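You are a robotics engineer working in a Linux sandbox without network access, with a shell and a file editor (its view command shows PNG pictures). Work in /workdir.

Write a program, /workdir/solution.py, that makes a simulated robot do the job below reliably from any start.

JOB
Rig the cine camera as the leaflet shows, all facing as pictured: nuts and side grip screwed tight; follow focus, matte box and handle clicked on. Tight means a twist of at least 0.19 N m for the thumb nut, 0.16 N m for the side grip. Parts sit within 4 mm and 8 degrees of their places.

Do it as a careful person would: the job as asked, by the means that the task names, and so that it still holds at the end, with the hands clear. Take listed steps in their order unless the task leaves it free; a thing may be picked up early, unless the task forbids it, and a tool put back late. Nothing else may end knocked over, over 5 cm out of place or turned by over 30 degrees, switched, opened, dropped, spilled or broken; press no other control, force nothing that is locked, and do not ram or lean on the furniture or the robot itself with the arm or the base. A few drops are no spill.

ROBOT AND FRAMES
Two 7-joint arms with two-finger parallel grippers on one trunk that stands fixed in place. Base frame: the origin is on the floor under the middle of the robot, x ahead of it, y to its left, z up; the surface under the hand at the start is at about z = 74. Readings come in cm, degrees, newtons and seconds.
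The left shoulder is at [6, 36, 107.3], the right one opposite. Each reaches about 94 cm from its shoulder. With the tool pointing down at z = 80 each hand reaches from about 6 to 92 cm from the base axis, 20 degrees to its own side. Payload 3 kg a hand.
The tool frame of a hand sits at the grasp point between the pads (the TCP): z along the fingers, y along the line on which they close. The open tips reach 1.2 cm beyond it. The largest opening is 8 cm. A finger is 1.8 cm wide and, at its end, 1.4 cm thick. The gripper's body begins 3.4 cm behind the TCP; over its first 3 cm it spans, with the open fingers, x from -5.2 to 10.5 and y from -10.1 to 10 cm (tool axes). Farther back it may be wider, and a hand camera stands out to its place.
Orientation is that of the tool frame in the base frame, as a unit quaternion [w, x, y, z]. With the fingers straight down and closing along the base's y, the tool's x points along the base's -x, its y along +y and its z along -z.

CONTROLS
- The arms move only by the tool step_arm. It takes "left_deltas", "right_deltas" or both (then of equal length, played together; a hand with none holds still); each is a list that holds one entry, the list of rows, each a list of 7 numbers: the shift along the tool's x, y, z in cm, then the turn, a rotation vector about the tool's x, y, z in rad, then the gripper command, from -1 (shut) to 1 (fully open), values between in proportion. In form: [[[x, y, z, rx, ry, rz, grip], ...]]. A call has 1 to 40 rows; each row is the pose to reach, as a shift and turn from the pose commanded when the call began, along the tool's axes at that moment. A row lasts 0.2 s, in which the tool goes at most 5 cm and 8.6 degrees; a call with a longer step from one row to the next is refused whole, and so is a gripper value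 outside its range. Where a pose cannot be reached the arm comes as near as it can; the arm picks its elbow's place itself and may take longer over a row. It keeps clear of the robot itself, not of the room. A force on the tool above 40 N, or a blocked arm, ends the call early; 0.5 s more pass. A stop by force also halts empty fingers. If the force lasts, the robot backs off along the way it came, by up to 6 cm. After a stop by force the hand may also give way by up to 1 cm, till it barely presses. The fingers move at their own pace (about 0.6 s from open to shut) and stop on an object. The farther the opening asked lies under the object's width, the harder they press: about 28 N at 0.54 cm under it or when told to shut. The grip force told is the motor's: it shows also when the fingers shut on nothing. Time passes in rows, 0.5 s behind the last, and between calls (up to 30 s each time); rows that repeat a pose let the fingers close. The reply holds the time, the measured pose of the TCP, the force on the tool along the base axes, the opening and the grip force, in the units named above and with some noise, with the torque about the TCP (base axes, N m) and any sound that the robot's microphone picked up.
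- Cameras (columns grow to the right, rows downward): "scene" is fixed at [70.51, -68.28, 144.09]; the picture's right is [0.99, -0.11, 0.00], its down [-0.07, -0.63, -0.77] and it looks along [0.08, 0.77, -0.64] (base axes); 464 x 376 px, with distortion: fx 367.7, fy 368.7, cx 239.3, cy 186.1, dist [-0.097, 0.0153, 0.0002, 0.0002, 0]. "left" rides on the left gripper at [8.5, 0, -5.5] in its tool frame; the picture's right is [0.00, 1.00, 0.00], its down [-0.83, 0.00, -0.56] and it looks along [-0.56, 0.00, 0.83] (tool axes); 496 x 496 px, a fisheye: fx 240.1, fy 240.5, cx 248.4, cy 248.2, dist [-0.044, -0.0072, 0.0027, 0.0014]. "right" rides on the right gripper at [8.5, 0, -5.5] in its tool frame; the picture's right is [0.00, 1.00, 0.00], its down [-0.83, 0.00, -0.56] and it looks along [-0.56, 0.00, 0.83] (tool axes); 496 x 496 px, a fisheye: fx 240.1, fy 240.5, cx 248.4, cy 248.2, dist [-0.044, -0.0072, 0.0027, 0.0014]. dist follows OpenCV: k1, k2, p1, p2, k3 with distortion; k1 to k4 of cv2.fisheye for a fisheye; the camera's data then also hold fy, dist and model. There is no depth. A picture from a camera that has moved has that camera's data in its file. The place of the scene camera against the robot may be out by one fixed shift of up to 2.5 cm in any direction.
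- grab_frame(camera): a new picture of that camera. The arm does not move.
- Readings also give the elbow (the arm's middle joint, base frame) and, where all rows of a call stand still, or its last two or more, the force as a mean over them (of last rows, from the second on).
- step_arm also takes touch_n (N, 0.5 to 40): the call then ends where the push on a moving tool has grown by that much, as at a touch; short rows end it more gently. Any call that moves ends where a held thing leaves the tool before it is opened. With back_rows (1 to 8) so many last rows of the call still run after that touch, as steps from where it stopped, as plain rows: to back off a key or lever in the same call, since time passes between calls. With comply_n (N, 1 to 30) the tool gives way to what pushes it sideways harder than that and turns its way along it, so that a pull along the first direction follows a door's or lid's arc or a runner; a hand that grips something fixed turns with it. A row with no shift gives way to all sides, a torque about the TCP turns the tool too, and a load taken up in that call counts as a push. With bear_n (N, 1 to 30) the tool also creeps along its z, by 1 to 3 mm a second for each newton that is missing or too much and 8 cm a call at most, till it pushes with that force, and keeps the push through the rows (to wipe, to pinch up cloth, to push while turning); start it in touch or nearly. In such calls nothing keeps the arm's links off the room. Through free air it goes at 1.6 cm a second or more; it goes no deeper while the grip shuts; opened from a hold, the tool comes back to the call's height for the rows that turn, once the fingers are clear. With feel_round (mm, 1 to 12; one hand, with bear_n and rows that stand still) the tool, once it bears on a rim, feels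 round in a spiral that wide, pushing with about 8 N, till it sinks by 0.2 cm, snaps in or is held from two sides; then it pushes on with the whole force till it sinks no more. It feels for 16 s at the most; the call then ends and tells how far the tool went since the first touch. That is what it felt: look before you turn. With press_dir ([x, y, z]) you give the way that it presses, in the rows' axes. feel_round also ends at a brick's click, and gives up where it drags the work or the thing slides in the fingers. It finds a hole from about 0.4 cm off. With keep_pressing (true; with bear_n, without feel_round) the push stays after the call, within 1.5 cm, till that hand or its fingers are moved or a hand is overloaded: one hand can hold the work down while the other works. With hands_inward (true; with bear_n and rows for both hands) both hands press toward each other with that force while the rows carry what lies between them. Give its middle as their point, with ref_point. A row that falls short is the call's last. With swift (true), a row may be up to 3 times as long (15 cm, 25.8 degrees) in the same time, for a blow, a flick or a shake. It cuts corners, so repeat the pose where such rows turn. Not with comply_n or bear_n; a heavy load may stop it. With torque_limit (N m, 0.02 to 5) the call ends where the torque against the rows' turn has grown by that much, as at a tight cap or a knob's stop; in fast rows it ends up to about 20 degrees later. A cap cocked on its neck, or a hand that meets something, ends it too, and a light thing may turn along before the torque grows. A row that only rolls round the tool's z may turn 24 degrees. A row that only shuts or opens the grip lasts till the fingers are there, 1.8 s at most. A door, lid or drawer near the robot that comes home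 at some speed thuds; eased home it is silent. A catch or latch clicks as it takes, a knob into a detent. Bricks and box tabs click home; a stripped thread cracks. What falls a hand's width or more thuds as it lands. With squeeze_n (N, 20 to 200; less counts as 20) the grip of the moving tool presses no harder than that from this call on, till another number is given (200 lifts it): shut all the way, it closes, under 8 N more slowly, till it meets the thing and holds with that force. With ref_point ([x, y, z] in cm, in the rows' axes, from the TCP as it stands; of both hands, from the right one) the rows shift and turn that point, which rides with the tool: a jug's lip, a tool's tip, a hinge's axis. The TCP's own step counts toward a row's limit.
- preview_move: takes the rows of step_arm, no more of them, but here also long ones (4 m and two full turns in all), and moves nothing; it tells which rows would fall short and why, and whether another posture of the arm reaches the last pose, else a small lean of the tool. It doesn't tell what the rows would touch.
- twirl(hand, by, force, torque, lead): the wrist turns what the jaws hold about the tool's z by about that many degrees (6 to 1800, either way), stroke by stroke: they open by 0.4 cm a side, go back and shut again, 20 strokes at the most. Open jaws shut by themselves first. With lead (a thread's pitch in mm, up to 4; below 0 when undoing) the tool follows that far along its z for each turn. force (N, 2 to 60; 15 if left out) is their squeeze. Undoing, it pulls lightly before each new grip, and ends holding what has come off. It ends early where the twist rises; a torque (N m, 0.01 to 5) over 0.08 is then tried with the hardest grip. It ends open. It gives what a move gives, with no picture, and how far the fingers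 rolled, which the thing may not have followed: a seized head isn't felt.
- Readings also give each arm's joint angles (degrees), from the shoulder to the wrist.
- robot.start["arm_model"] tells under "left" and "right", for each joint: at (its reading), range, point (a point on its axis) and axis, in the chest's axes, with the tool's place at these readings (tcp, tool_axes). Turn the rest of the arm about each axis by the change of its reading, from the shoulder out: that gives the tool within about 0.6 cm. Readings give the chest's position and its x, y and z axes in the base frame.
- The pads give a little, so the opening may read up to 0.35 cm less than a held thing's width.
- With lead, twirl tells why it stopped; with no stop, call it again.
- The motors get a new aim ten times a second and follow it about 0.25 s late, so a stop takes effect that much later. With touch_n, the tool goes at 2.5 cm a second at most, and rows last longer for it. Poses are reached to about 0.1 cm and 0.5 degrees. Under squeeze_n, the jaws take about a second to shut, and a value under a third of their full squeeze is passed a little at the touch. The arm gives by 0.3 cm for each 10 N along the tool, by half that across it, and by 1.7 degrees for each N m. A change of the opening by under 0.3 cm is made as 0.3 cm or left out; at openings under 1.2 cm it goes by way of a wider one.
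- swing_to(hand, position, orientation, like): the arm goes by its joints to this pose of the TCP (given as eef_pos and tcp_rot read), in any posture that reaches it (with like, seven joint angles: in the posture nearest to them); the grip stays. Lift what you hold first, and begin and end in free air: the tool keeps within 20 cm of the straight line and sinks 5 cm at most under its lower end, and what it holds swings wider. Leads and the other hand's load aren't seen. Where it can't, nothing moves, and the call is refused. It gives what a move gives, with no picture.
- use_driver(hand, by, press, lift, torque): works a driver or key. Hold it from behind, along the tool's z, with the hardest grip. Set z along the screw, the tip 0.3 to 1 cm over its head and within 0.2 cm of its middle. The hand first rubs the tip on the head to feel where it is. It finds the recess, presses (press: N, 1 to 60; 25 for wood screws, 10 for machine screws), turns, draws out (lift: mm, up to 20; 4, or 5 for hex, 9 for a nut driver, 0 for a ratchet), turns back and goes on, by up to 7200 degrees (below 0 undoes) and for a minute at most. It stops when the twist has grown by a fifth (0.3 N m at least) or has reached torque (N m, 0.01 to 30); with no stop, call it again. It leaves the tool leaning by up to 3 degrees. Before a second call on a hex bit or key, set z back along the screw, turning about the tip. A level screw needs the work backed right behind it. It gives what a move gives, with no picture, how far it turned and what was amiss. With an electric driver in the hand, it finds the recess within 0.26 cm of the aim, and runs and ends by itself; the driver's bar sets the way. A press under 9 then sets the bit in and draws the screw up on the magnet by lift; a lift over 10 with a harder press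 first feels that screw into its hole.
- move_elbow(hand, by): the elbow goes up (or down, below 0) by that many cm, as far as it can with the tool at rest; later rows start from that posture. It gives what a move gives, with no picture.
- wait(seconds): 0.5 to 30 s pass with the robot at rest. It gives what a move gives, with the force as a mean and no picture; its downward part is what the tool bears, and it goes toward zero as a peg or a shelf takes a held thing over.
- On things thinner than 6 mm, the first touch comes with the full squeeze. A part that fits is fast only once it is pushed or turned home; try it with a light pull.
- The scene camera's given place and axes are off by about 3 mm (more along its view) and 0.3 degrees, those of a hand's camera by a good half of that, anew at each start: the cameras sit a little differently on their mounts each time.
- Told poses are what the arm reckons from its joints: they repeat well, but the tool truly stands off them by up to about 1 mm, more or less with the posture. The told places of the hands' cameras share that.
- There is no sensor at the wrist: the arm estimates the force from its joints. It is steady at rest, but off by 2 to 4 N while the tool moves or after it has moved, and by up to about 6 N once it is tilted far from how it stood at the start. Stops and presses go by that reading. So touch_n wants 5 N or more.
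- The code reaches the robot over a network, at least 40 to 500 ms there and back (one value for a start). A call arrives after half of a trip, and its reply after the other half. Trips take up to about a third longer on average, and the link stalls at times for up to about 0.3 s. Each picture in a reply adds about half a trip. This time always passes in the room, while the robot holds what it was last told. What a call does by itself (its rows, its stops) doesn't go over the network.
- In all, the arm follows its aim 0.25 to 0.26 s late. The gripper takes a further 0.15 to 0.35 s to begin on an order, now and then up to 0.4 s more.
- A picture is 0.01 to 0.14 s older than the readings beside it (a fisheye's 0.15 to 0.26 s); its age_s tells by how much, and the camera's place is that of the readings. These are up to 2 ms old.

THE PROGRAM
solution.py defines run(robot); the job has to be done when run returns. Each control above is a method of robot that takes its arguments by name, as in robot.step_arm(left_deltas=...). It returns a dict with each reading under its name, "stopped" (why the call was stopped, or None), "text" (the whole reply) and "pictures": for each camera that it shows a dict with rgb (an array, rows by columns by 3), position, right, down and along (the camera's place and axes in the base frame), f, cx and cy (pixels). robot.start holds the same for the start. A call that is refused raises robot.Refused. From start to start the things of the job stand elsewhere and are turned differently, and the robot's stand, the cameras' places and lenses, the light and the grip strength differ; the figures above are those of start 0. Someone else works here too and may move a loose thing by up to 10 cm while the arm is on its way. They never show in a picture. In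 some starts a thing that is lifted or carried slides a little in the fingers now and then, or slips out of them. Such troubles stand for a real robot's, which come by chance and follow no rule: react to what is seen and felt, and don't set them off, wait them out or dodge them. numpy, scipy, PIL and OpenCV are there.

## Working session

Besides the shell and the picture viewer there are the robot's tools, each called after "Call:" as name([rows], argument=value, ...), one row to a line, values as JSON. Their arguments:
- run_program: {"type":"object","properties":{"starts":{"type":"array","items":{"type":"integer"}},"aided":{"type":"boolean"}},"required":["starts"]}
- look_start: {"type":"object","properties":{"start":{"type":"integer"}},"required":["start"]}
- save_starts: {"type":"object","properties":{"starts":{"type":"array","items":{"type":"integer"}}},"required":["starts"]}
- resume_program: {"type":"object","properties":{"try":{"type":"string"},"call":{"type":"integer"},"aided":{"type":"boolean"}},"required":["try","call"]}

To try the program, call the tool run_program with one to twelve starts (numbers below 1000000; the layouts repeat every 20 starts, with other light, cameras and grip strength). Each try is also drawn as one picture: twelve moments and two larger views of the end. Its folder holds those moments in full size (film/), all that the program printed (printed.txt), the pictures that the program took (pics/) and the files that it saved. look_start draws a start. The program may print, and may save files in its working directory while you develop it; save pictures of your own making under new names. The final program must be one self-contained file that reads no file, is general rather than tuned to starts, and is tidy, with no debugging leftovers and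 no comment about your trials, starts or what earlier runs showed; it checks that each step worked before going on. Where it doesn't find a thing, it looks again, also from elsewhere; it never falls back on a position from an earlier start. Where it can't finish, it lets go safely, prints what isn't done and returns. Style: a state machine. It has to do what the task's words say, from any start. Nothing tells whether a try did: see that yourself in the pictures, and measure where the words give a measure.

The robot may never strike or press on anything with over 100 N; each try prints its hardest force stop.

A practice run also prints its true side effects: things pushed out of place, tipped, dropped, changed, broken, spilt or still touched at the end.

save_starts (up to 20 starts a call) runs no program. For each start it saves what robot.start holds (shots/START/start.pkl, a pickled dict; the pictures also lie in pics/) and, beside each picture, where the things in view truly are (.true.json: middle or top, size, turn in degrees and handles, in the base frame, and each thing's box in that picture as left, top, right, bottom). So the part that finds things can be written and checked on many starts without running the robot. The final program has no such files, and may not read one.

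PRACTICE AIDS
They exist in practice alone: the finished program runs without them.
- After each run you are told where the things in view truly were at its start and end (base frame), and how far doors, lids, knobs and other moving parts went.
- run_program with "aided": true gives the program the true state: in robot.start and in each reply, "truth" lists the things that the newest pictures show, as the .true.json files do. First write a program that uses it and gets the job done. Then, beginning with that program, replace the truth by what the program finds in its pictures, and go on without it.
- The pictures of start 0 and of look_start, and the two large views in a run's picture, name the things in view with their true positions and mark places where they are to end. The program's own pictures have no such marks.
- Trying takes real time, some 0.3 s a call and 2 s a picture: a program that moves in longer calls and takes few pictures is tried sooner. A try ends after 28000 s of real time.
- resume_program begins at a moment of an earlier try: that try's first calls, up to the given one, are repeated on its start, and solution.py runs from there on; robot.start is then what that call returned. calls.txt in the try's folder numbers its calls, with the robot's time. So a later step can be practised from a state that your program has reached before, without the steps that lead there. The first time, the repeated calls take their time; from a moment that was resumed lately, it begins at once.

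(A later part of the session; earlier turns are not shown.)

```bash
cd /workdir; cat src/20_models.py src/25_kinds.py; cat dev/mkdev.sh dev/dbg.py dev/lg.sh dev/sb.sh dev/sub.py mk.sh
```

```text
# ---------------------------------------------------------------- the parts
# All parts share the rig's axes: the lens looks along -x, the side grip is at -y.

BLACK, SLATE, GREY, WHITE, STEEL, RED, BLUE, ORANGE, TEAL, HOLE, WOOD, GLASS, SCREEN, FINGER, GROUND = range(15)
BOTH = (-1, 1)
SKIN = 1 / 100


def rod_base():
    solids = [box(-10.5, 13.38, -4.97, 4.97, 0.25, 0.98, SLATE),
              box(9.37, 12.5, -9.08, -4.97, 0.25, 0.98, SLATE),
              rod("z", 10.96, -7.5, 0.98, 2.2, 0.3, STEEL, 12),
              box(-2.1, 7.01, -5.38, 5.38, 0.98, 3.97, BLACK),
              box(8.25, 12.98, -3.96, 3.96, 0.98, 3.97, BLACK)]
    for s in BOTH:
        solids += [rod("x", s * 3.0, 2.58, -13.02, -2.1, 0.73, STEEL, 16),
                   rod("x", s * 3.0, 2.58, 7.01, 13.4, 0.73, STEEL, 16),
                   box(-10, 13, s * 3.5, s * 4.5, 0, 0.25, BLACK),
                   rod("z", 4.83, s * 4.2, 3.97, 13.05, 0.29, STEEL, 12),
                   box(-1.63, 6.53, s * 2.85, s * 3.2, 3.97, 4.4, BLACK),
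                   box(8.63, 12.6, s * 2.8, s * 3.14, 3.97, 5.37, BLUE)]
        solids += [rod("x", s * 3.0, 2.58, x - 0.15, x + 0.15, 1.0, RED, 16) for x in (-10.99, -8.55, -5.97, -3.52)]
    solids += [box(-1.95, -1.63, -3.2, 3.2, 3.97, 4.4, BLACK), box(6.53, 6.85, -3.2, 3.2, 3.97, 4.4, BLACK),
               box(8.27, 8.63, -3.14, 3.14, 3.97, 5.37, BLUE), box(12.6, 12.96, -3.14, 3.14, 3.97, 5.37, BLUE)]
    return solids


def follow_focus():
    return [box(-0.88, 0.88, -4.62, 4.58, 1.55, 2.35, BLACK),
            box(-0.88, 0.88, 3.8, 4.58, 0, 1.55, BLACK),
            box(-0.88, 0.88, -2.2, 2.2, 0, 1.55, BLACK),
            box(-0.88, 0.88, -4.62, -3.8, 0, 1.55, BLACK),
            box(-1.35, 1.35, -5.97, -4.62, 0, 4.52, BLACK),
            rod("y", 0, 2.61, -6.41, -5.97, 2.09, WHITE),
            rod("y", 0, 2.61, -7.7, -6.41, 1.57, BLACK),
            rod("y", 0, 2.61, -7.75, -7.7, 0.8, RED),
            rod("x", -3.55, 4.2, -0.41, 0.41, 1.05, BLUE),
            box(-0.46, 0.46, -4.62, -3.6, 2.35, 4.37, BLACK)]


def cine_camera():
    return [box(-4.0, 4.0, -2.73, 2.73, 0, 6.98, WHITE),
            rod("x", 0, 3.73, -8.35, -4.0, 2.39, BLACK), rod("x", 0, 3.73, -8.73, -8.35, 2.4, RED),
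            rod("x", 0, 3.73, -9.35, -8.73, 2.39, BLACK), rod("y", -2.0, 2.45, -2.81, -2.73, 0.44, RED, 12)]


def matte_box():
    solids = [box(-0.91, 2.65, -4.39, 4.39, 2.3, 2.63, BLACK),
              prism("z", [(-0.91, -4.39), (-2.5, -5.47), (-2.5, 5.47), (-0.91, 4.39)], 2.3, 2.63, BLACK),
              box(-2.5, -0.91, -5.18, 5.18, 10.36, 10.6, BLACK),
              box(-2.33, -1.89, -4.45, 4.45, 10.6, 10.64, WHITE),
              box(0.01, 1.75, -2.2, 2.2, 0, 2.3, BLACK)]
    for s in BOTH:
        solids += [box(-0.91, 2.65, s * 3.84, s * 4.39, 2.63, 10.6, BLACK),
                   prism("z", [(-0.91, s * 4.39), (-2.5, s * 5.47), (-2.52, s * 5.3), (-0.91, s * 4.03)],
                         2.63, 10.36, BLACK),
                   box(0.01, 1.75, s * 3.83, s * 4.59, 0, 2.3, BLACK)]
        solids += [box(x0, x1, s * 3.26, s * 3.84, 2.63, 10.6, BLACK)
                   for x0, x1 in ((-0.91, -0.32), (0.29, 1.47), (2.09, 2.65))]
    return solids


def filter_frame(paint):
    return [box(-0.3, 0.3, -3.79, 3.79, 0, 0.95, paint), box(-0.3, 0.3, -3.79, 3.79, 7.02, 7.97, paint),
            box(-0.3, 0.3, -3.79, -2.97, 0.95, 7.02, paint), box(-0.3, 0.3, 2.97, 3.79, 0.95, 7.02, paint),
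            box(-0.3, 0.3, -1.27, 1.27, 7.97, 10.39, paint), box(-1 / 10, 1 / 10, -2.97, 2.97, 0.95, 7.02, GLASS)]


def battery():
    return [box(-1.88, 1.88, -2.68, 2.68, 0, 5.05, BLACK), box(-1.88, 1.88, -2.68, 2.68, 5.05, 7.15, BLUE)]


def top_plate():
    solids = [box(-3.49, 3.49, -5.29, 5.29, 0, 0.77, SLATE),
              box(1.6, 2.6, -0.5, 0.5, 0.77, 1.7, STEEL), box(-2.7, -1.71, 3.5, 4.5, 0.77, 1.7, STEEL)]
    return solids + [rod("z", 2.1, s * 4.2, -SKIN, 0.77 + SKIN, 0.36, HOLE, 12) for s in BOTH]


def cage_post():
    return [rod("z", 0, 0, 0, 7.19, 0.78, RED), rod("z", 0, 0, 7.19, 7.19 + SKIN, 0.38, HOLE, 12)]


def thumb_nut():
    return [rod("z", 0, 0, 0, 0.41, 0.7, STEEL), rod("z", 0, 0, 0.41, 1.45, 1.25, WHITE),
            rod("z", 0, 0, 1.45, 1.45 + SKIN, 0.33, HOLE, 12)]


def side_grip():
    return [rod("z", 0, 0, 0, 1.47, 1.28, STEEL),
            lathe("z", 0, 0, [(1.47, 1.29), (2.9, 1.52), (7.0, 1.53), (8.55, 1.33), (8.8, 1.07)], WOOD)]


def microphone():
    return [box(-1.09, 1.09, -1.09, 1.09, 0, 1.99, BLACK), rod("x", 0, 2.8, -0.88, 2.9, 0.95, GREY),
            lathe("x", 0, 2.8, [(-3.65, 0.85), (-3.33, 1.14), (-0.88, 1.14)], BLACK)]


def top_handle():
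    return [box(-1.09, 1.09, -1.09, 1.09, 0, 3.28, BLACK), box(-1.66, 1.52, -1.03, 1.03, 3.28, 4.98, BLACK),
            box(-6.87, -1.66, -1.08, 1.08, 3.28, 4.98, WOOD), box(-7.39, -6.87, -1.03, 1.03, 3.28, 4.98, BLACK),
            box(-0.5, 0.5, -0.5, 0.5, 4.98, 5.92, STEEL)]


def field_monitor():
    return [box(-1.1, 1.1, -1.1, 1.1, 0, 1.66, BLACK), box(-0.78, 0.78, -4.36, 4.36, 1.66, 7.15, BLACK),
            box(0.78, 0.78 + SKIN, -3.88, 3.88, 3.19, 6.66, SCREEN)]


def finger(side):
    """One finger, with its gripping face at y = 0."""
    def bent(outline, half, paint):
        return prism("x", [(side * y, z) for y, z in outline], -half, half, paint)

    return [bent([(0.03, 1.19), (0.89, 1.19), (0.89, -0.49), (0.03, -0.49)], 0.93, BLACK),
            bent([(0.89, 1.19), (1.39, 1.19), (1.39, -0.49), (0.89, -0.49)], 0.95, FINGER),
            bent([(0.89, -0.49), (1.39, -0.49), (2.64, -2.55), (1.86, -2.55)], 1.02, FINGER),
            bent([(1.0, -2.55), (2.64, -2.55), (2.64, -3.4), (1.0, -3.4)], 1.02, FINGER)]


def palm():
    """The gripper's body, wrist and camera in the tool frame."""
    def ring(half_x, half_y, z):
        return [(-half_x, -half_y, z), (half_x, -half_y, z), (half_x, half_y, z), (-half_x, half_y, z)]

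    return [Solid([ring(1.8, 9.9, -3.4), ring(2.1, 10.2, -4.5), ring(3.0, 10.2, -11.2)], FINGER),
            box(-5.3, -3.0, -1.8, 1.8, -8.4, -4.4, FINGER),
            prism("y", [(8.9, -5.0), (10.7, -6.5), (9.4, -8.6), (3.0, -10.4), (3.0, -9.0)], -1.4, 1.4, FINGER),
            rod("z", 0, 0, -30, -11.2, 4.7, FINGER, 8),
            prism("z", [(4, 0), (8.5, 4.5), (4.5, 9.3), (0, 4)], -16, -11.3, FINGER)]


TRAY_FLOOR = Shape([box(-14.0, 14.0, -12.0, 12.0, 0, 0.4, GREY)], 2.0)
TRAY_RIM = Shape([solid for s in BOTH for solid in (box(s * 13.65, s * 14.0, -12.0, 12.0, 0, 1.1, STEEL),
                                                    box(-13.65, 13.65, s * 11.65, s * 12.0, 0, 1.1, STEEL))], 0.4)
PALM = Shape(palm(), 0.4)
FINGERS = [Shape(finger(side), 0.15) for side in BOTH]


def gripper(tool, opening):
    """The hand as (shape, pose) pairs."""
    return [(PALM, tool)] + [(shape, tool @ pose((0, side * opening / 2, 0))) for side, shape in zip(BOTH, FINGERS)]




class Pinch:
    """Where the fingers close on a part: along `axis`, on `width` cm round `centre`.

    An inside pinch enters a hollow with the fingers closer together and then spreads them.
    One that doesn't `mount` only serves to move the part about on the table.
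    """

    def __init__(self, axis, centre, width, inside=False, mounts=True, price=0):
        self.axis, self.centre, self.width = np.eye(3)["xyz".index(axis)], np.array(centre, float), width
        self.inside, self.mounts, self.price = inside, mounts, price
        self.nearly_shut = width - 0.4 if inside else width + 0.3
        self.openings = [width - 0.9] if inside else [min(8.0, width + more) for more in (2.0, 1.2, 0.55)]

    def shallowness(self, tool):
        return np.linalg.norm(tool[:3, 3] - self.centre)

    def tools(self, first=0, back=0.0):
        """The hand's poses all round the closing line from a first angle on, in the part's frame."""
        ahead = np.array([1.0, 0, 0]) if self.axis[2] else -UP
        for side, angle in itertools.product(BOTH, range(first - 180, 180, 15)):
            z = Rotation.from_rotvec(self.axis * np.radians(angle)).apply(ahead)
            yield backed(pose(self.centre, np.c_[np.cross(side * self.axis, z), side * self.axis, z]), back)


class Kind:
    """A sort of part.  `fold` counts the turns about its z that leave it the same (0: any).

    `perch` is the height of the rails on which it may lie; `upright` tells if it stands by itself.
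    """

    def __init__(self, solids, pinches, fold=1, perch=0.0, upright=True):
        self.shape, self.pinches = Shape(solids), pinches
        self.fold, self.perch, self.upright = fold, perch, upright
        self.mass = np.average([solid.corners.mean(0) for solid in solids], 0,
                               [ConvexHull(solid.corners).volume for solid in solids])
        self.rests = [self.tidied(rest) for rest in self.find_rests()]
        self.grips = [(pinch, twin @ tool) for pinch in pinches for tool in pinch.tools()
                      for twin in self.twins()[:1 if fold else 6]]
        self.patterns = {}

    def spare_pinches(self):
        """Pinches wherever two faces of the part lie opposite, dearer the farther from its weight."""
        for k in range(0 if self.fold else 1, 3):
            axis, across = np.eye(3)[k], np.arange(3) != k
            cells = Grid(self.shape.low[across] - 0.1, self.shape.high[across], 0.2).cells
            points = np.insert(cells, k, 0, axis=-1).reshape(-1, 3)
            back, front = (1e4 - cast([(self.shape, np.eye(4))], eye, unit(points - eye))[0].reshape(cells.shape[:2])
                           for eye in (-1e4 * axis, 1e4 * axis))
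            flat = (back + front > 0.5) & (back + front < 7.6)
            for face in (back, front):
                flat &= face > maximum_filter(face, 7) - 0.06
            patch = uniform_filter(1.0 * flat, 7, mode="constant")
            price = 1.5 * np.linalg.norm(cells - self.mass[across], axis=-1) + 10 * (1 - patch)
            price[~flat | (patch < 0.15)] = np.inf
            while price.min() < np.inf:
                at = np.unravel_index(price.argmin(), price.shape)
                centre = np.insert(cells[at], k, (front[at] - back[at]) / 2)
                yield Pinch("xyz"[k], centre, front[at] + back[at], mounts=False, price=3 + price[at])
                price[np.linalg.norm(cells - cells[at], axis=-1) < 0.6 + 0.1 * self.shape.radius] = np.inf

    def all_grips(self):
        """The grips and the spare ones, as far as the hand has room for them round the part."""
        spare = [(pinch, tool) for pinch in self.spare_pinches() for tool in [*pinch.tools(), *pinch.tools(7, 0.7)]]
        return [(pinch, tool) for pinch, tool in self.grips + spare if self.admits(pinch, tool)]

    def admits(self, pinch, tool):
        """Whether nothing but the pads meets the part as the fingers close."""
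        return clearance(gripper(tool, pinch.nearly_shut), [(self.shape, np.eye(4))], 0.01) >= 0

    def laid(self, down):
        """The pose in which the part touches a level top with the given side down."""
        rot = Rotation.align_vectors([-UP], [down])[0].as_matrix()
        span = self.shape.corners @ rot.T
        return pose(-np.r_[(span.min(0) + span.max(0))[:2] / 2, span[:, 2].min()], rot)

    def find_rests(self):
        """The poses in which the part lies steadily on a level top, the upright one first."""
        hull = ConvexHull(self.shape.corners)
        depths = -hull.equations @ np.r_[self.mass, 1]
        downs = [-UP]
        for k in np.argsort(depths):
            down = hull.equations[k, :3]
            steady = depths[k] <= depths[hull.equations[:, :3] @ down > 0.97].min() + 1e-6
            inside = (hull.equations @ np.r_[self.mass + (depths[k] - 1e-3) * down, 1] < 0).all()
            if steady and inside and not any(self.alike(down, other, 23) for other in downs):
                downs.append(down)
        return [self.laid(down) for down in downs]

    def tumbles(self):
        """The rests, and poses all round in which the part might lean on other things."""
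        downs = [-rest[2, :3] for rest in self.rests]
        for down in unit(np.random.default_rng(0).normal(size=(600, 3))):
            if not any(self.alike(down, other, 17) for other in downs):
                downs.append(down)
        return [self.laid(down) for down in downs]

    def alike(self, one, other, degrees):
        """Whether two directions in the part's frame are the same to it, within that angle."""
        if not self.fold:
            return abs(np.arccos(np.clip(one[2], -1, 1)) - np.arccos(np.clip(other[2], -1, 1))) < np.radians(degrees)
        return max(one @ other, one * (-1, -1, 1) @ other if self.fold == 2 else 0) > np.cos(np.radians(degrees))

    def twins(self):
        """The turns that leave the part the same."""
        return [pose(rot=turn("z", angle)) for angle in range(0, 360, 360 // (self.fold or 12))]

    def lookalikes(self, place):
        """Half turns of a part that might pass for it: back to front, or right way up."""
        if place[2, 2] < -0.8:
            return [place @ pose(self.mass, turn(axis, 180)) @ pose(-self.mass) for axis in "xy"[:1 + (self.fold == 1)]]
        centre = self.shape.centre
        return [place @ pose(centre, turn("z", 180)) @ pose(-centre)] if self.fold == 1 and place[2, 2] > 0.9 else []

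    def stands(self, rest):
        """Whether the part can be set down in that rest without toppling."""
        place = self.rests[rest]
        corners = apply(place, self.shape.corners) - apply(place, self.mass)
        rocked = [turn("z", bearing) @ turn("x", 8) @ UP for bearing in range(0, 360, 30)]
        return self.upright if rest == 0 else (corners @ np.transpose(rocked)).min(0).max() < corners[:, 2].min()

    def tidied(self, place):
        """The pose with a round part's y laid level, and a part that nearly stands stood straight."""
        if tilt(place) < 3 and not self.perch:
            rot = turn("z", heading(place) if self.fold else 0)
            return pose(apply(place, self.shape.centre) - rot @ self.shape.centre, rot)
        return place if self.fold else place @ pose(rot=turn("z", np.degrees(np.arctan2(place[2, 1], place[2, 0]))))


def aside(axis, centre, width):
    return Pinch(axis, centre, width, mounts=False)


BASE = Kind(rod_base(), [Pinch("x", (2.45, 0, 5.25), 5.25, inside=True), aside("y", (10.6, 0, 5.4), 6.28)]
            + [aside("y", (-9.77, side * 3, 2.7), 1.46) for side in BOTH])
del BASE.rests[1:]
FOCUS = Kind(follow_focus(), [Pinch("x", (0, 0, 2.0), 1.76), aside("y", (0, -5.13, 3.9), 5.2)])
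GRIP = Kind(side_grip(), [Pinch("y", (0, 0, 7.3), 3.0)], fold=0)
POST = Kind(cage_post(), [Pinch("y", (0, 0, 6.3), 1.56)], fold=0)
CAMERA = Kind(cine_camera(), [Pinch("y", (-1.5, 0, 5.8), 5.5), Pinch("y", (-1.5, 0, 6.7), 5.5, price=8)])
MATTE = Kind(matte_box(), [Pinch("y", (0.88, 0, 10.3), 3.9, inside=True),
                           Pinch("y", (1.1, 0, 10.6), 3.9, inside=True, price=8)])
TEAL_FILTER, ORANGE_FILTER = (Kind(filter_frame(paint), [Pinch("y", (0, 0, 9.6), 2.55)], fold=2, upright=False)
                              for paint in (TEAL, ORANGE))
PLATE = Kind(top_plate(), [Pinch("x", (0, 0, 1.25), 6.98), Pinch("x", (2.1, 0, 2.08), 1.0, price=8)], perch=0.9)
NUT = Kind(thumb_nut(), [Pinch("y", (0, 0, 1.85), 2.5), aside("y", (0, 0, 0.9), 2.5)], fold=0)
MIC = Kind(microphone(), [Pinch("y", (0.15, 0, 2.8), 2.18)])
BATTERY = Kind(battery(), [Pinch("y", (0, 0, 6.0), 5.36), Pinch("x", (0, 0, 6.0), 3.76)], fold=2)
HANDLE = Kind(top_handle(), [Pinch("y", (0, 0, 4.0), 2.1)], upright=False)
MONITOR = Kind(field_monitor(), [Pinch("x", (0, 0, 6.0), 1.56)])
cd /workdir; ./mk.sh src/*.py dev/truth.py dev/dbg.py "$@"; sed -i "s/self.part.setbacks <= 8/self.part.setbacks <= ${LIMIT:-3}/" solution.py


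# ---- development wrapper
import pickle, time, traceback
DBG = dict(views=[], truth=[], t0=time.process_time())
_log = open('log.txt', 'w')
_print = print
def print(*a):
    _print(*a, file=_log, flush=True)
    if not str(a[0]).startswith(' ') and not re.match('[A-Z_]{4,}[: ]', str(a[0])) or str(a[0]).startswith('SETB'): _print(*a)
def _now(job): return job.link.reading['t']
_call = Link.call
def call(self, control, **a):
    r = _call(self, control, **a); DBG['n'] = DBG.get('n', 0) + 1
    for t in r.get('truth') or []:
        DBG['truth'] = [u for u in DBG['truth'] if not (u['name'] == t['name'] and (t['name'] not in ('thumb nut', 'cage post') or u.get('_n') != DBG['n'])) ] + [dict(t, _n=DBG['n'])]
    if control != 'grab_frame':
        h = a.get('hand') or ('left' if 'left_deltas' in a else 'right')
        rows = a.get(h + '_deltas', [[]])[0]; o = {k: (np.round(v, 2).tolist() if k == 'press_dir' else v) for k, v in a.items() if 'deltas' not in k}
        extra = ' | '.join(l for l in r['text'].split('\n') if l and not re.match(r'(t|left_[\w ]+|right_[\w ]+|chest \w+):|\w+ joints allow', l))
        print('   #%d t%.0f %s n%d %s -> %s w%.2f F%s %s' % (DBG['n'], r['t'], h[0], len(rows), o or '', np.round(r[h + '_eef_pos'], 2).tolist(), r[h + '_grip_width'], np.round(r[h + '_wrist_force']).astype(int).tolist(), 'G%.0f Tz%.2f yaw%.0f ' % (r[h + '_gripper_force'], r[h + '_ft_torque'][2], heading(pose(rot=Rotation.from_quat(np.roll(r[h + '_tcp_rot'], -1)).as_matrix()))) + extra[:400]))
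    return r
Link.call = call
def _err(part, place):
    if place is None or not DBG['truth']: return ''
    key = TRUE_NAMES[{'teal filter': 'teal filter frame', 'orange filter': 'orange filter frame', 'battery': 'brick battery', 'microphone': 'camera microphone'}.get(part.name, part.name)]
    c = apply(place, TRUE_CENTRE[key]); best = None
    for t in DBG['truth']:
        if TRUE_NAMES.get(t['name']) == key and t['_n'] >= DBG['n'] - 1:
            d = c - t['centre']
            if best is None or np.linalg.norm(d) < np.linalg.norm(best[0]): best = d, t
    if best is None: return ''
    return 'ERR %s yaw %.1f tilt %.1f/%.1f' % (np.round(best[0], 2).tolist(), wrap(heading(place) - best[1]['yaw']) if part.kind.fold == 1 else 0, tilt(place), best[1]['tilt'])
_init = Fit.__init__
def init(self, *a):
    _init(self, *a); DBG.setdefault('fits', []).append(self); DBG['fits'] = DBG['fits'][-4:]
Fit.__init__ = init
_look = Scene.look
def look(self, hand):
    v = _look(self, hand); k = len(DBG['views']); DBG['views'].append(k)
    pickle.dump(dict(rgb=v.rgb.astype(np.uint8), place=v.place, tool=v.tool, focal=v.focal, middle=v.middle, dist=v.dist, white=v.white, hands=[(h.tool, h.opening) for h in self.hands], side=hand.side,
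                     parts=[p.place for p in self.parts], mounted=[p.mounted for p in self.parts], hold=self.hold and (self.parts.index(self.hold.part), self.hold.place, self.hold.hand.side),
                     truth=[t for t in DBG['truth'] if t['_n'] == DBG['n']]), open('view%03d.pkl' % k, 'wb'))
    print('   #%d view %d %s' % (DBG['n'], k, hand.side)); return v
Scene.look = look
def _wrap(name, what):
    f = getattr(Scene, name)
    def g(self, *a):
        DBG['fits'] = []; part, before = what(self, a); r = f(self, *a)
        after = r.place if name == 'fit' else self.hold.where() if name == 'refit_held' else part.place
        if not DBG.get('quiet'):
            tw = twist_between(before, after)
            print('     %s %s %s moved %s %s %s' % (name, part.name, ' '.join('%.2f' % f.score + ('*%.2f' % f.agreement if hasattr(f, 'agreement') else '') for f in DBG['fits']), np.round(tw[:3], 2).tolist(), np.round(np.degrees(tw[3:]), 1).tolist(), _err(part, after)))
        return r
    setattr(Scene, name, g)
_wrap('refit_rig', lambda s, a: (s.base, s.base.place)); _wrap('fit', lambda s, a: (a[0], a[1])); _wrap('refit_held', lambda s, a: (s.hold.part, s.hold.where()))
_stock = Scene.take_stock
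def stock(self, views):
    DBG['quiet'] = True
    try: _stock(self, views)
    finally: DBG['quiet'] = False
    print('     stock', ', '.join('%s %s' % (p.name, None if p.place is None else '%s/%.0f/%.0f' % (np.round(p.place[:3, 3], 1).tolist(), heading(p.place), tilt(p.place))) for p in self.parts if not p.mounted))
Scene.take_stock = stock
def _state(name):
    f = getattr(Job, name)
    def g(self):
        if name not in ('choose', 'bring', 'plan'): print('%s: %s t%.0f cpu%.0f' % (name.upper(), self.part.name, _now(self), time.process_time() - DBG['t0']))
        if name == 'choose' and 'STOP' in globals() and STOP(self): return None
        r = f(self); m = self.move
        if name == 'plan' and m:
            p = self.part; print('PLAN %s %s p%d %s lean %.0f/%.0f op %.1f/%.1f goal %s %.0f' % (p.name, m.hand.side, (p.kind.pinches + [m.pinch]).index(m.pinch), 'mount' if m.mounts else 'MOVE', lean(p.place @ m.grip), lean(m.goal @ m.grip), m.opening, m.parting, np.round(m.goal[:3, 3], 1), heading(m.goal)), 'xyz'[m.pinch.axis.argmax()], np.round(m.pinch.centre, 1), 'w%.1f' % m.pinch.width)
        if name in ('insert', 'click', 'screw') and self.scene.hold: print('     height %.2f' % (inverse(self.move.goal) @ self.scene.hold.where())[2, 3])
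        return r
    setattr(Job, name, g)
for _n in [n for n, f in vars(Job).items() if callable(f) and f.__code__.co_argcount == 1 and n not in ('run', 'check_hold', 'seated', 'close_hand', 'fasten')]: _state(_n)
def run(robot):
    job = Job(robot)
    try: job.run()
    except Exception: print(traceback.format_exc())
    print('SETBACKS', {p.name: p.setbacks for p in job.scene.parts if p.setbacks}, 't %.0f cpu %.0f views %d' % (_now(job), time.process_time() - DBG['t0'], len(DBG['views'])))
#!/bin/bash
# lg.sh START [from-regex] [lines]
d=$(ls -d /workdir/runs/*_start$1 | tail -1); [[ $1 == *_* ]] && d=/workdir/runs/$1; f=$d/log.txt; [ -f $f ] || f=$d/printed.txt
sed -E 's/(left|right) joints allow a turn[^|]*\|? ?//; s/the force on the tool changed by as much[^|]*/TOUCH/' $f | awk -v p="${2:-.}" -v n="${3:-100000}" '!s&&$0~p{s=1} s&&c++<n' | cut -c1-${W:-260}
#!/bin/bash
# sb.sh START [before] [after] : context of each setback, surveys folded
W=${W:-210} bash /workdir/dev/lg.sh $1 | awk '/^SURVEY/{print; s=1; next} /stock|^[a-zA-Z]/{s=0} /stock/{print; s=1; next} !s' | grep -v " view " | sed -E 's/ G[0-9]+ Tz[-0-9.]+//' | grep -B${2:-6} -A${3:-4} -E "^[a-z][a-z ]*: "
def sub(f,*pairs):
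    f='/workdir/src/'+f if '/' not in f else f
    s=open(f).read()
    for a,b in zip(pairs[::2],pairs[1::2]):
        assert s.count(a)==1,(f,a,s.count(a)); s=s.replace(a,b)
    open(f,'w').write(s)
def cut(f,a,b,new):
    f='/workdir/src/'+f if '/' not in f else f
    s=open(f).read(); assert s.count(a)==1,(a,s.count(a)); i=s.index(a); j=s.index(b,i) if b else len(s)
    open(f,'w').write(s[:i]+new+s[j:])
#!/bin/bash
cd /workdir; cat "$@" > solution.py; python3 -m py_compile solution.py
```

```bash
cd /workdir; cat src/10_shape.py src/30_view.py src/35_fit.py
```

```text
# ---------------------------------------------------------------- shapes

class Solid:
    """A convex body, lofted through rings of corners."""

    def __init__(self, rings, paint):
        rings = np.asarray(rings, float)
        levels, sides = rings.shape[:2]
        self.rings, self.paint = rings, paint
        self.corners = rings.reshape(-1, 3)
        self.centre = (self.corners.min(0) + self.corners.max(0)) / 2
        self.radius = np.linalg.norm(self.corners - self.centre, axis=1).max()
        ahead = np.roll(rings, -1, axis=1)
        walls = np.cross(ahead[1:] - rings[:-1], rings[1:] - ahead[:-1]).reshape(-1, 3)
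        caps = np.cross(rings, ahead).sum(1)[[0, -1]]
        normals = unit(np.vstack([walls, caps]))
        anchors = np.vstack([rings[:-1].reshape(-1, 3), rings[0, 0], rings[-1, 0]])
        outward = np.sign(((anchors - self.corners.mean(0)) * normals).sum(1))
        self.normals = normals * outward[:, None]
        self.offsets = (self.normals * anchors).sum(1)
        edges = []
        for level, side in itertools.product(range(levels), range(sides)):
            here = level * sides + side
            below = here - sides if level else len(walls)
            above = here if level < levels - 1 else len(walls) + 1
            edges.append((here, level * sides + (side + 1) % sides, below, above))
            if level < levels - 1:
                edges.append((here, here + sides, here, level * sides + (side - 1) % sides))
        self.edges = np.array(edges)

    def moved(self, by):
        return Solid(apply(by, self.rings), self.paint)

    def hit(self, origin, rays):
        """Distance along each ray to the body (inf for a miss), and the face met."""
        slope = rays @ self.normals.T
        slope[np.abs(slope) < 1e-9] = 1e-9
        reach = (self.offsets - self.normals @ origin) / slope
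        entry = np.where(slope < 0, reach, -np.inf)
        face = entry.argmax(1)
        near = entry[np.arange(len(rays)), face]
        far = np.where(slope > 0, reach, np.inf).min(1)
        return np.where((near < far) & (near > 0), near, np.inf), face


class Shape:
    """A union of solids, with points spread along its edges."""

    def __init__(self, solids, spacing=0.25):
        self.solids = solids
        self.corners = np.vstack([s.corners for s in solids])
        self.low, self.high = self.corners.min(0), self.corners.max(0)
        self.centre = (self.low + self.high) / 2
        self.radius = np.linalg.norm(self.corners - self.centre, axis=1).max()
        ends, faces, owner, first = [], [], [], 0
        for k, solid in enumerate(solids):
            ends.append(solid.edges[:, :2] + first)
            faces.append(solid.normals[solid.edges[:, 2:]])
            owner += [k] * len(solid.edges)
            first += len(solid.corners)
        ends = np.vstack(ends)
        span = self.corners[ends[:, 1]] - self.corners[ends[:, 0]]
        counts = np.maximum(1, np.round(np.linalg.norm(span, axis=1) / spacing)).astype(int)
        edge = np.repeat(np.arange(len(ends)), counts)
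        self.ends = ends[edge]
        self.share = np.concatenate([(np.arange(n) + 0.5) / n for n in counts])[:, None]
        self.points = self.corners[self.ends[:, 0]] + self.share * span[edge]
        self.tangents = unit(span[edge])
        self.faces = np.vstack(faces)[edge]
        self.sharp = (self.faces[:, 0] * self.faces[:, 1]).sum(1) < 0.8
        self.owner = np.array(owner)[edge]
        wire = np.vstack([self.corners, self.points, [solid.corners.mean(0) for solid in solids]])
        self.wire = wire[np.unique(np.round(wire / 0.4), axis=0, return_index=True)[1]]
        self.normals = np.vstack([s.normals for s in solids])
        self.offsets = np.concatenate([s.offsets for s in solids])
        self.firsts = np.cumsum([0] + [len(s.offsets) for s in solids[:-1]])

    def about(self, point):
        """The same shape with its origin at the point."""
        return Shape([solid.moved(pose(-point)) for solid in self.solids], 0.15)

    def distance(self, points, most):
        """How near the points come to the shape (below 0: inside), up to `most`."""
        points = points[((points > self.low - most) & (points < self.high + most)).all(1)]
        if not len(points):
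            return most
        return min(most, np.maximum.reduceat(points @ self.normals.T - self.offsets, self.firsts, axis=1).min())


def box(x0, x1, y0, y1, z0, z1, paint):
    return Solid([[(x0, y0, z), (x1, y0, z), (x1, y1, z), (x0, y1, z)] for z in (z0, z1)], paint)


def lathe(axis, u, v, profile, paint, sides=20):
    """A body of revolution; u and v place its axis, profile lists (height, radius)."""
    angle = (np.arange(sides) + 0.5) * 2 * np.pi / sides
    grow = 2 / (1 + np.cos(np.pi / sides))
    order = {"x": [2, 0, 1], "y": [0, 2, 1], "z": [0, 1, 2]}[axis]
    rings = [np.c_[u + grow * r * np.cos(angle), v + grow * r * np.sin(angle), np.full(sides, h)]
             for h, r in profile]
    return Solid(np.array(rings)[..., order], paint)


def rod(axis, u, v, h0, h1, radius, paint, sides=20):
    return lathe(axis, u, v, [(h0, radius), (h1, radius)], paint, sides)


def prism(axis, outline, h0, h1, paint):
    order = {"x": [2, 0, 1], "y": [0, 2, 1], "z": [0, 1, 2]}[axis]
    return Solid(np.array([[(*p, h) for p in outline] for h in (h0, h1)])[..., order], paint)


def cast(bodies, origin, rays):
    """Trace rays through (shape, pose) pairs: depth, body, solid, normal and paint met."""
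    depth = np.full(len(rays), np.inf)
    body, part, paint = (np.full(len(rays), -1) for _ in range(3))
    normal = np.zeros_like(rays)

    def passing(centre, radius, start, directions):
        to = centre - start
        return directions @ to > np.sqrt(to @ to - radius ** 2) if to @ to > radius ** 2 \
            else np.ones(len(directions), bool)

    for b, (shape, place) in enumerate(bodies):
        near = np.flatnonzero(passing(apply(place, shape.centre), shape.radius, origin, rays))
        if not len(near):
            continue
        start, local = apply(inverse(place), origin), rays[near] @ place[:3, :3]
        for k, solid in enumerate(shape.solids):
            some = np.flatnonzero(passing(solid.centre, solid.radius, start, local))
            if not len(some):
                continue
            reach, face = solid.hit(start, local[some])
            closer = reach < depth[near[some]]
            at = near[some[closer]]
            depth[at], body[at], part[at], paint[at] = reach[closer], b, k, solid.paint
            normal[at] = solid.normals[face[closer]] @ place[:3, :3].T
    return depth, body, part, normal, paint


def clearance(movers, others, most=2.0):
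    """The least gap between two lists of (shape, pose), up to `most`."""
    if not others:
        return most
    centres = np.array([apply(place, shape.centre) for shape, place in others])
    radii = np.array([shape.radius for shape, _ in others])
    for shape, place in movers:
        gaps = np.linalg.norm(centres - apply(place, shape.centre), axis=1) - radii - shape.radius
        for k in np.flatnonzero(gaps < max(most, 0)):
            other, where = others[k]
            relative = inverse(where) @ place
            reach = max(most, 0.01)
            most = min(most, other.distance(apply(relative, shape.wire), reach),
                       shape.distance(apply(inverse(relative), other.wire), reach))
    return most


def lowest(bodies):
    return min(apply(place, shape.corners)[:, 2].min() for shape, place in bodies)


# ---------------------------------------------------------------- pictures

# Each paint against the bare table, in log units: lightness of top and side faces,
# the spread of lightness, red minus green, blue minus green.
TONES = np.array([[-0.95, -1.25, 0.30, -0.03, 0.07], [-0.58, -0.76, 0.22, -0.04, 0.07],
                  [-0.22, -0.35, 0.18, -0.05, 0.09], [0.15, -0.20, 0.22, -0.05, 0.06],
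                  [-0.02, -0.30, 0.35, -0.03, 0.06], [-0.72, -1.15, 0.35, 1.00, -0.07],
                  [-0.45, -0.75, 0.30, -0.36, 0.55], [-0.45, -0.85, 0.30, 0.55, -0.57],
                  [-0.37, -0.85, 0.30, -0.85, 0.02], [-0.90, -0.90, 0.80, 0.00, 0.05],
                  [-0.60, -0.84, 0.20, 0.24, -0.15], [-0.85, -0.85, 0.50, 0.00, 0.00],
                  [-0.70, -0.70, 0.60, 0.00, 0.00], [0.10, 0.10, 0.25, -0.06, 0.10]])


def mismatch(tones, paint, upward=0.5):
    """How unlike a paint the given tones are, in standard deviations squared."""
    top, side, spread, red, blue = np.moveaxis(TONES[np.minimum(paint, FINGER)], -1, 0)
    hue = np.stack([red, blue], -1)
    vivid = np.linalg.norm(hue, axis=-1)
    off = tones[..., 1:] - hue
    paler = (off * unit(hue)).sum(-1)
    error = ((tones[..., 0] - side - upward * (top - side)) / spread) ** 2 \
        + (paler / (0.03 + 0.25 * vivid)) ** 2 + ((off ** 2).sum(-1) - paler ** 2) / (0.05 + 0.08 * vivid) ** 2
    return np.where(np.isin(paint, (HOLE, GLASS, SCREEN, GROUND)), 1.0, error)


class View:
    """One picture with its camera.  `place` has the columns right, down, along."""

    def __init__(self, picture):
        self.place = pose(picture["position"], Rotation.from_matrix(
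            np.array([picture["right"], picture["down"], picture["along"]], float).T).as_matrix())
        self.focal = np.array([picture["f"], picture.get("fy", picture["f"])])
        self.middle = np.array([picture["cx"], picture["cy"]]) - 0.5
        self.dist = np.asarray(picture["dist"], float)
        self.rgb = np.asarray(picture["rgb"], np.float32)
        self.white = np.full(3, 170, np.float32)
        self.bodies = []

    def moved(self, by):
        """The same picture, with its camera and all that it hides carried by a pose."""
        view = copy.copy(self)
        view.place = by @ self.place
        view.bodies = [(shape, by @ place) for shape, place in self.bodies]
        return view

    def bend(self, angle):
        a2, k = angle * angle, self.dist
        return 1 + a2 * (k[0] + a2 * (k[1] + a2 * (k[2] + a2 * k[3])))

    def project(self, points):
        c = (points - self.place[:3, 3]) @ self.place[:3, :3]
        off = np.hypot(c[..., 0], c[..., 1]) + 1e-9
        angle = np.arctan2(off, c[..., 2])
        return c[..., :2] * (angle * self.bend(np.minimum(angle, 1.3)) / off)[..., None] * self.focal + self.middle

    def rays(self, pixels):
        flat = (pixels - self.middle) / self.focal
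        off = np.hypot(flat[..., 0], flat[..., 1]) + 1e-9
        angle = off
        for _ in range(6):
            angle = off / self.bend(np.minimum(angle, 1.3))
        c = np.concatenate([flat * (np.sin(angle) / off)[..., None], np.cos(angle)[..., None]], -1)
        return c @ self.place[:3, :3].T

    def shows(self, pixels, margin=0):
        return np.linalg.norm(pixels - self.middle, axis=-1) < 238 - margin

    def sees(self, point):
        """Whether the point lies in the picture, and not behind a hand."""
        eye = self.place[:3, 3]
        return self.shows(self.project(point), 12) and cast(self.bodies, eye, unit([point - eye]))[1][0] < 0

    def balance(self, others, ground=None):
        """Take the table's colour as white: what its bare part shows or, with no map yet, the commonest light one."""
        eye = self.place[:3, 3]
        pixels = np.indices((80, 66)).reshape(2, -1).T * 6.0 + 10
        pixels = pixels[self.shows(pixels, 20) & (self.rays(pixels)[:, 2] < -0.35)]
        pixels = pixels[cast(self.bodies + others, eye, self.rays(pixels))[1] < 0]
        if len(pixels) < 50:
            return
        rays = self.rays(pixels)
        logs = np.log(self.sample(cv2.blur(self.rgb, (3, 3)), pixels[None])[0] + 8)
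        table = logs.mean(1) >= np.percentile(logs.mean(1), 65)
        if ground:
            bare = ground.room[ground.grid.index(eye + rays * (TABLE - eye[2]) / rays[:, 2:])] > 1
            table = bare if bare.sum() > 50 else table
        self.white = np.float32(np.exp(np.median(logs[table], 0)) - 8)

    def sample(self, image, pixels):
        grid = pixels.reshape(-1, pixels.shape[-2], 2).astype(np.float32)
        out = cv2.remap(image, grid[..., 0], grid[..., 1], cv2.INTER_LINEAR, borderMode=cv2.BORDER_REPLICATE)
        return out.reshape(pixels.shape[:-1] + image.shape[2:])

    def tones(self, rgb):
        logs = np.log(rgb / self.white + 0.08)
        return np.stack([logs.mean(-1), logs[..., 0] - logs[..., 1], logs[..., 2] - logs[..., 1]], -1)


class Outline:
    """The edge points of a body that a view shows, and the paint on either side of each."""

    def __init__(self, view, shape, place, others, most=400):
        eye = view.place[:3, 3]
        sight = shape.points - apply(inverse(place), eye)
        facing = np.einsum("nkj,nj->nk", shape.faces, sight) < 0
        rim = facing[:, 0] != facing[:, 1]
        across = np.linalg.norm(np.cross(unit(sight), shape.tangents), axis=1)
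        index = np.flatnonzero((rim | (shape.sharp & facing[:, 0])) & (across > 0.2))
        index = index[view.shows(view.project(apply(place, shape.points[index])), 4)]
        if len(index) > 3 * most:
            index = index[np.linspace(0, len(index) - 1, 3 * most).astype(int)]
        points = apply(place, shape.points[index])
        pixels = view.project(points)
        along = unit(view.project(points + 0.01 * shape.tangents[index] @ place[:3, :3].T) - pixels)
        normals = along[:, ::-1] * [1, -1]
        rays = view.rays(np.concatenate([pixels, pixels - 1.3 * normals, pixels + 1.3 * normals]))
        depth, body, part, normal, paint = (
            a.reshape(3, len(index), *a.shape[1:]) for a in cast([(shape, place)] + others, eye, rays))
        own = (body == 0) & (part == shape.owner[index])
        distance = np.linalg.norm(points - eye, axis=1)
        depth = np.minimum(depth, 1e3)
        bent = (normal[1] * normal[2]).sum(1) < 0.8
        stepped = (np.abs(depth[1] - depth[2]) > 0.6) & ((body[1] != body[2]) | (part[1] != part[2]))
        keep = (depth[0] > distance - 0.06) & (own[1] | own[2]) & ((paint[1] != paint[2]) | bent | stepped) \
            & ~((body[1:] > 0) & (depth[1:] < distance - 0.3)).any(0)
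        keep = np.flatnonzero(keep)
        if len(keep) > most:
            keep = keep[np.linspace(0, len(keep) - 1, most).astype(int)]
        self.index, self.points = index[keep], shape.points[index[keep]]
        self.pixels, self.normals = pixels[keep], normals[keep]
        self.paints = np.where(paint[1:, keep] < 0, GROUND, paint[1:, keep]).T


# ---------------------------------------------------------------- fitting a model to pictures

SURE, CLEAR, LIKELY, FAINT = 0.57, 0.42, 0.3, 0.22


class Edges:
    """How much each outline point looks like its edge, at offsets along its normal in the picture."""
    STEP = 0.5

    def __init__(self, shape, place, views, others, reach):
        self.offsets = np.arange(-reach, reach + 0.01, self.STEP)
        wider = np.arange(-reach - 2.5, reach + 2.51, self.STEP)
        rows = [np.zeros((0, len(self.offsets)))] * 2 + [np.zeros((0, 6)), np.zeros(0, bool), np.zeros(0, int)]
        for view in views:
            outline = Outline(view, shape, place, others + view.bodies)
            if len(outline.index) < 5:
                continue
            along = outline.normals[:, None, ::-1] * [-1, 1]
            pixels = outline.pixels[:, None] + wider[:, None] * outline.normals[:, None]
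            profile = sum(view.sample(view.rgb, pixels + k * along) for k in (-1.5, -0.5, 0.5, 1.5)) / 4
            root = np.sqrt(profile / view.white + 0.03)
            rise = root[:, 7:-3] + root[:, 6:-4] - root[:, 4:-6] - root[:, 3:-7]
            tones = view.tones(profile)
            unlike = mismatch(tones[:, :-8, :], outline.paints[:, :1])[:, 1:-1] \
                + mismatch(tones[:, 8:], outline.paints[:, 1:])[:, 1:-1]
            points = apply(place, outline.points)
            slope = np.stack([((view.project(points + 1e-3 * axis) - outline.pixels) * outline.normals).sum(1)
                              for axis in np.eye(3)], 1) * 1e3
            found = [np.linalg.norm(rise, axis=2), 1 / (1 + (unlike / 14) ** 2),
                     np.c_[slope, np.cross(points - place[:3, 3], slope)],
                     outline.paints[:, 0] != outline.paints[:, 1], shape.owner[outline.index]]
            rows = [np.concatenate(pair) for pair in zip(rows, found)]
        self.strength, self.likeness, self.jacobian, self.contrast, self.owner = rows
        s = self.strength
        crest = np.zeros_like(s, bool)
        crest[:, 1:-1] = (s[:, 1:-1] >= s[:, :-2]) & (s[:, 1:-1] > s[:, 2:])
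        self.peaks = crest * np.clip((s - 0.03) / 0.13, 0, 1) * (0.2 + 0.8 * self.likeness)
        before, after = np.roll(s, 1, 1), np.roll(s, -1, 1)
        self.exact = self.offsets + self.STEP * np.clip(
            0.5 * (before - after) / np.minimum(before - 2 * s + after, -1e-9), -1, 1)

    def __len__(self):
        return len(self.strength)

    def telling(self):
        """How much each point says: most on small solids, where paints meet and in rare directions."""
        shifts = unit(self.jacobian[:, :3])
        rarity = (shifts @ np.linalg.inv(shifts.T @ shifts + 0.02 * len(self) * np.eye(3)) * shifts).sum(1)
        return (0.3 + self.contrast) * rarity / np.sqrt(np.bincount(self.owner)[self.owner] + 20)

    def comb(self, spread, tries=1200):
        """The twist that brings most points onto edges, by a shrinking random search."""
        random = np.random.default_rng(0)
        some = np.linspace(0, len(self) - 1, min(len(self), 400)).astype(int)
        peaks, best = self.peaks[some], np.zeros((1, 6))
        for share in (1.0, 0.45, 0.2, 0.08):
            blur = (0.6 + share * self.offsets[-1] / 8) / self.STEP
            gain = peaks.copy()
            for k in range(1, int(2.5 * blur) + 1):
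                fade = np.exp(-0.5 * (k / blur) ** 2)
                gain[:, k:] = np.maximum(gain[:, k:], fade * peaks[:, :-k])
                gain[:, :-k] = np.maximum(gain[:, :-k], fade * peaks[:, k:])
            gain[:, [0, -1]] = 0
            twists = best[np.arange(tries) % len(best)] + share * random.normal(size=(tries, 6)) * spread
            twists[:len(best)] = best
            at = np.round((self.jacobian[some] @ twists.T - self.offsets[0]) / self.STEP).astype(int)
            score = np.take_along_axis(gain, np.clip(at, 0, len(self.offsets) - 1), 1).mean(0)
            best = twists[np.argsort(0.002 * ((twists / spread) ** 2).sum(1) - score)[:16]]
        return best[0]

    def nearest(self, twist, blur):
        """For each point the offset of the edge that it would follow, and how far that is trusted."""
        miss = self.exact - (self.jacobian @ twist)[:, None]
        weight = self.peaks / (1 + (miss / blur) ** 2) ** 2
        rows, pick = np.arange(len(self)), weight.argmax(1)
        return self.exact[rows, pick], weight[rows, pick]


class Fit:
    """A shape's pose, fitted to the edges in some views.

    `spread` holds the standard deviations of the first guess along and about the axes of the
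    views' frame (cm, degrees).  `score` is the share of the outline that lies on fitting edges.
    """

    def __init__(self, shape, guess, views, spread, others=()):
        spread = np.r_[spread[:3], np.radians(spread[3:])]
        self.shape, self.place, self.error = shape, guess, spread
        self.score, self.merit, self.count = 0.0, 0.0, 0
        nearest = min(np.linalg.norm(view.place[:3, 3] - apply(guess, shape.centre)) for view in views)
        doubt = 240 / nearest * (spread[:3].max() + 0.5 * shape.radius * spread[3:].max())
        for share in (1.0, 0.4, 0, 0) if doubt > 3 else (1.0, 0):
            edges = Edges(shape, self.place, views, list(others), min(36, round(3 + 2 * share * doubt)))
            if len(edges) < 15:
                return
            twist = edges.comb(share * spread) if share else np.zeros(6)
            sofar = twist_between(guess, self.place)
            for blur in (1.5, 1.2, 1.0, 0.8):
                offset, weight = edges.nearest(twist, blur)
                trust = edges.jacobian.T * weight * 0.5
                information = trust @ edges.jacobian + np.diag(spread ** -2)
                twist = np.linalg.solve(information, trust @ offset - sofar / spread ** 2)
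            self.place = nudged(self.place, twist)
        weight = edges.nearest(twist, 1.5)[1]
        self.count = len(edges)
        self.score = np.average(weight, weights=edges.telling())
        self.error = np.sqrt(np.diag(np.linalg.inv(information)))

    def judge(self, views, others):
        """Set `merit`: the score, lessened where the faces have other colours."""
        self.agreement = agreement(self.shape, self.place, views, others)
        self.merit = self.score * self.agreement
        return self


def agreement(shape, place, views, others):
    """How well the pictures show the body's paints where its faces would be, from 0 to 1."""
    likeness, area = np.zeros(WOOD + 1), np.zeros(WOOD + 1)
    for view in views:
        corners = view.project(apply(place, shape.corners))
        low, high = np.maximum(corners.min(0), 0), np.minimum(corners.max(0), 496)
        pixels = Grid(low, high, max(1.0, np.sqrt(abs(np.prod(high - low)) / 1500))).cells.reshape(-1, 2)
        pixels = pixels[view.shows(pixels, 2)]
        _, body, _, normal, paint = cast([(shape, place)] + list(others) + view.bodies,
                                         view.place[:3, 3], view.rays(pixels))
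        own = (body == 0) & (paint <= WOOD) & (paint != HOLE)
        if own.any():
            tones = view.tones(view.sample(view.rgb, pixels[own][None])[0])
            np.add.at(likeness, paint[own], 1 / (1 + (mismatch(tones, paint[own], normal[own, 2].clip(0, 1)) / 7) ** 2))
            np.add.at(area, paint[own], 1)
    seen = area >= 4
    return np.exp(np.average(np.log(likeness[seen] / area[seen] + 0.03), weights=area[seen] ** 0.3)) if seen.any() else 0.0
```

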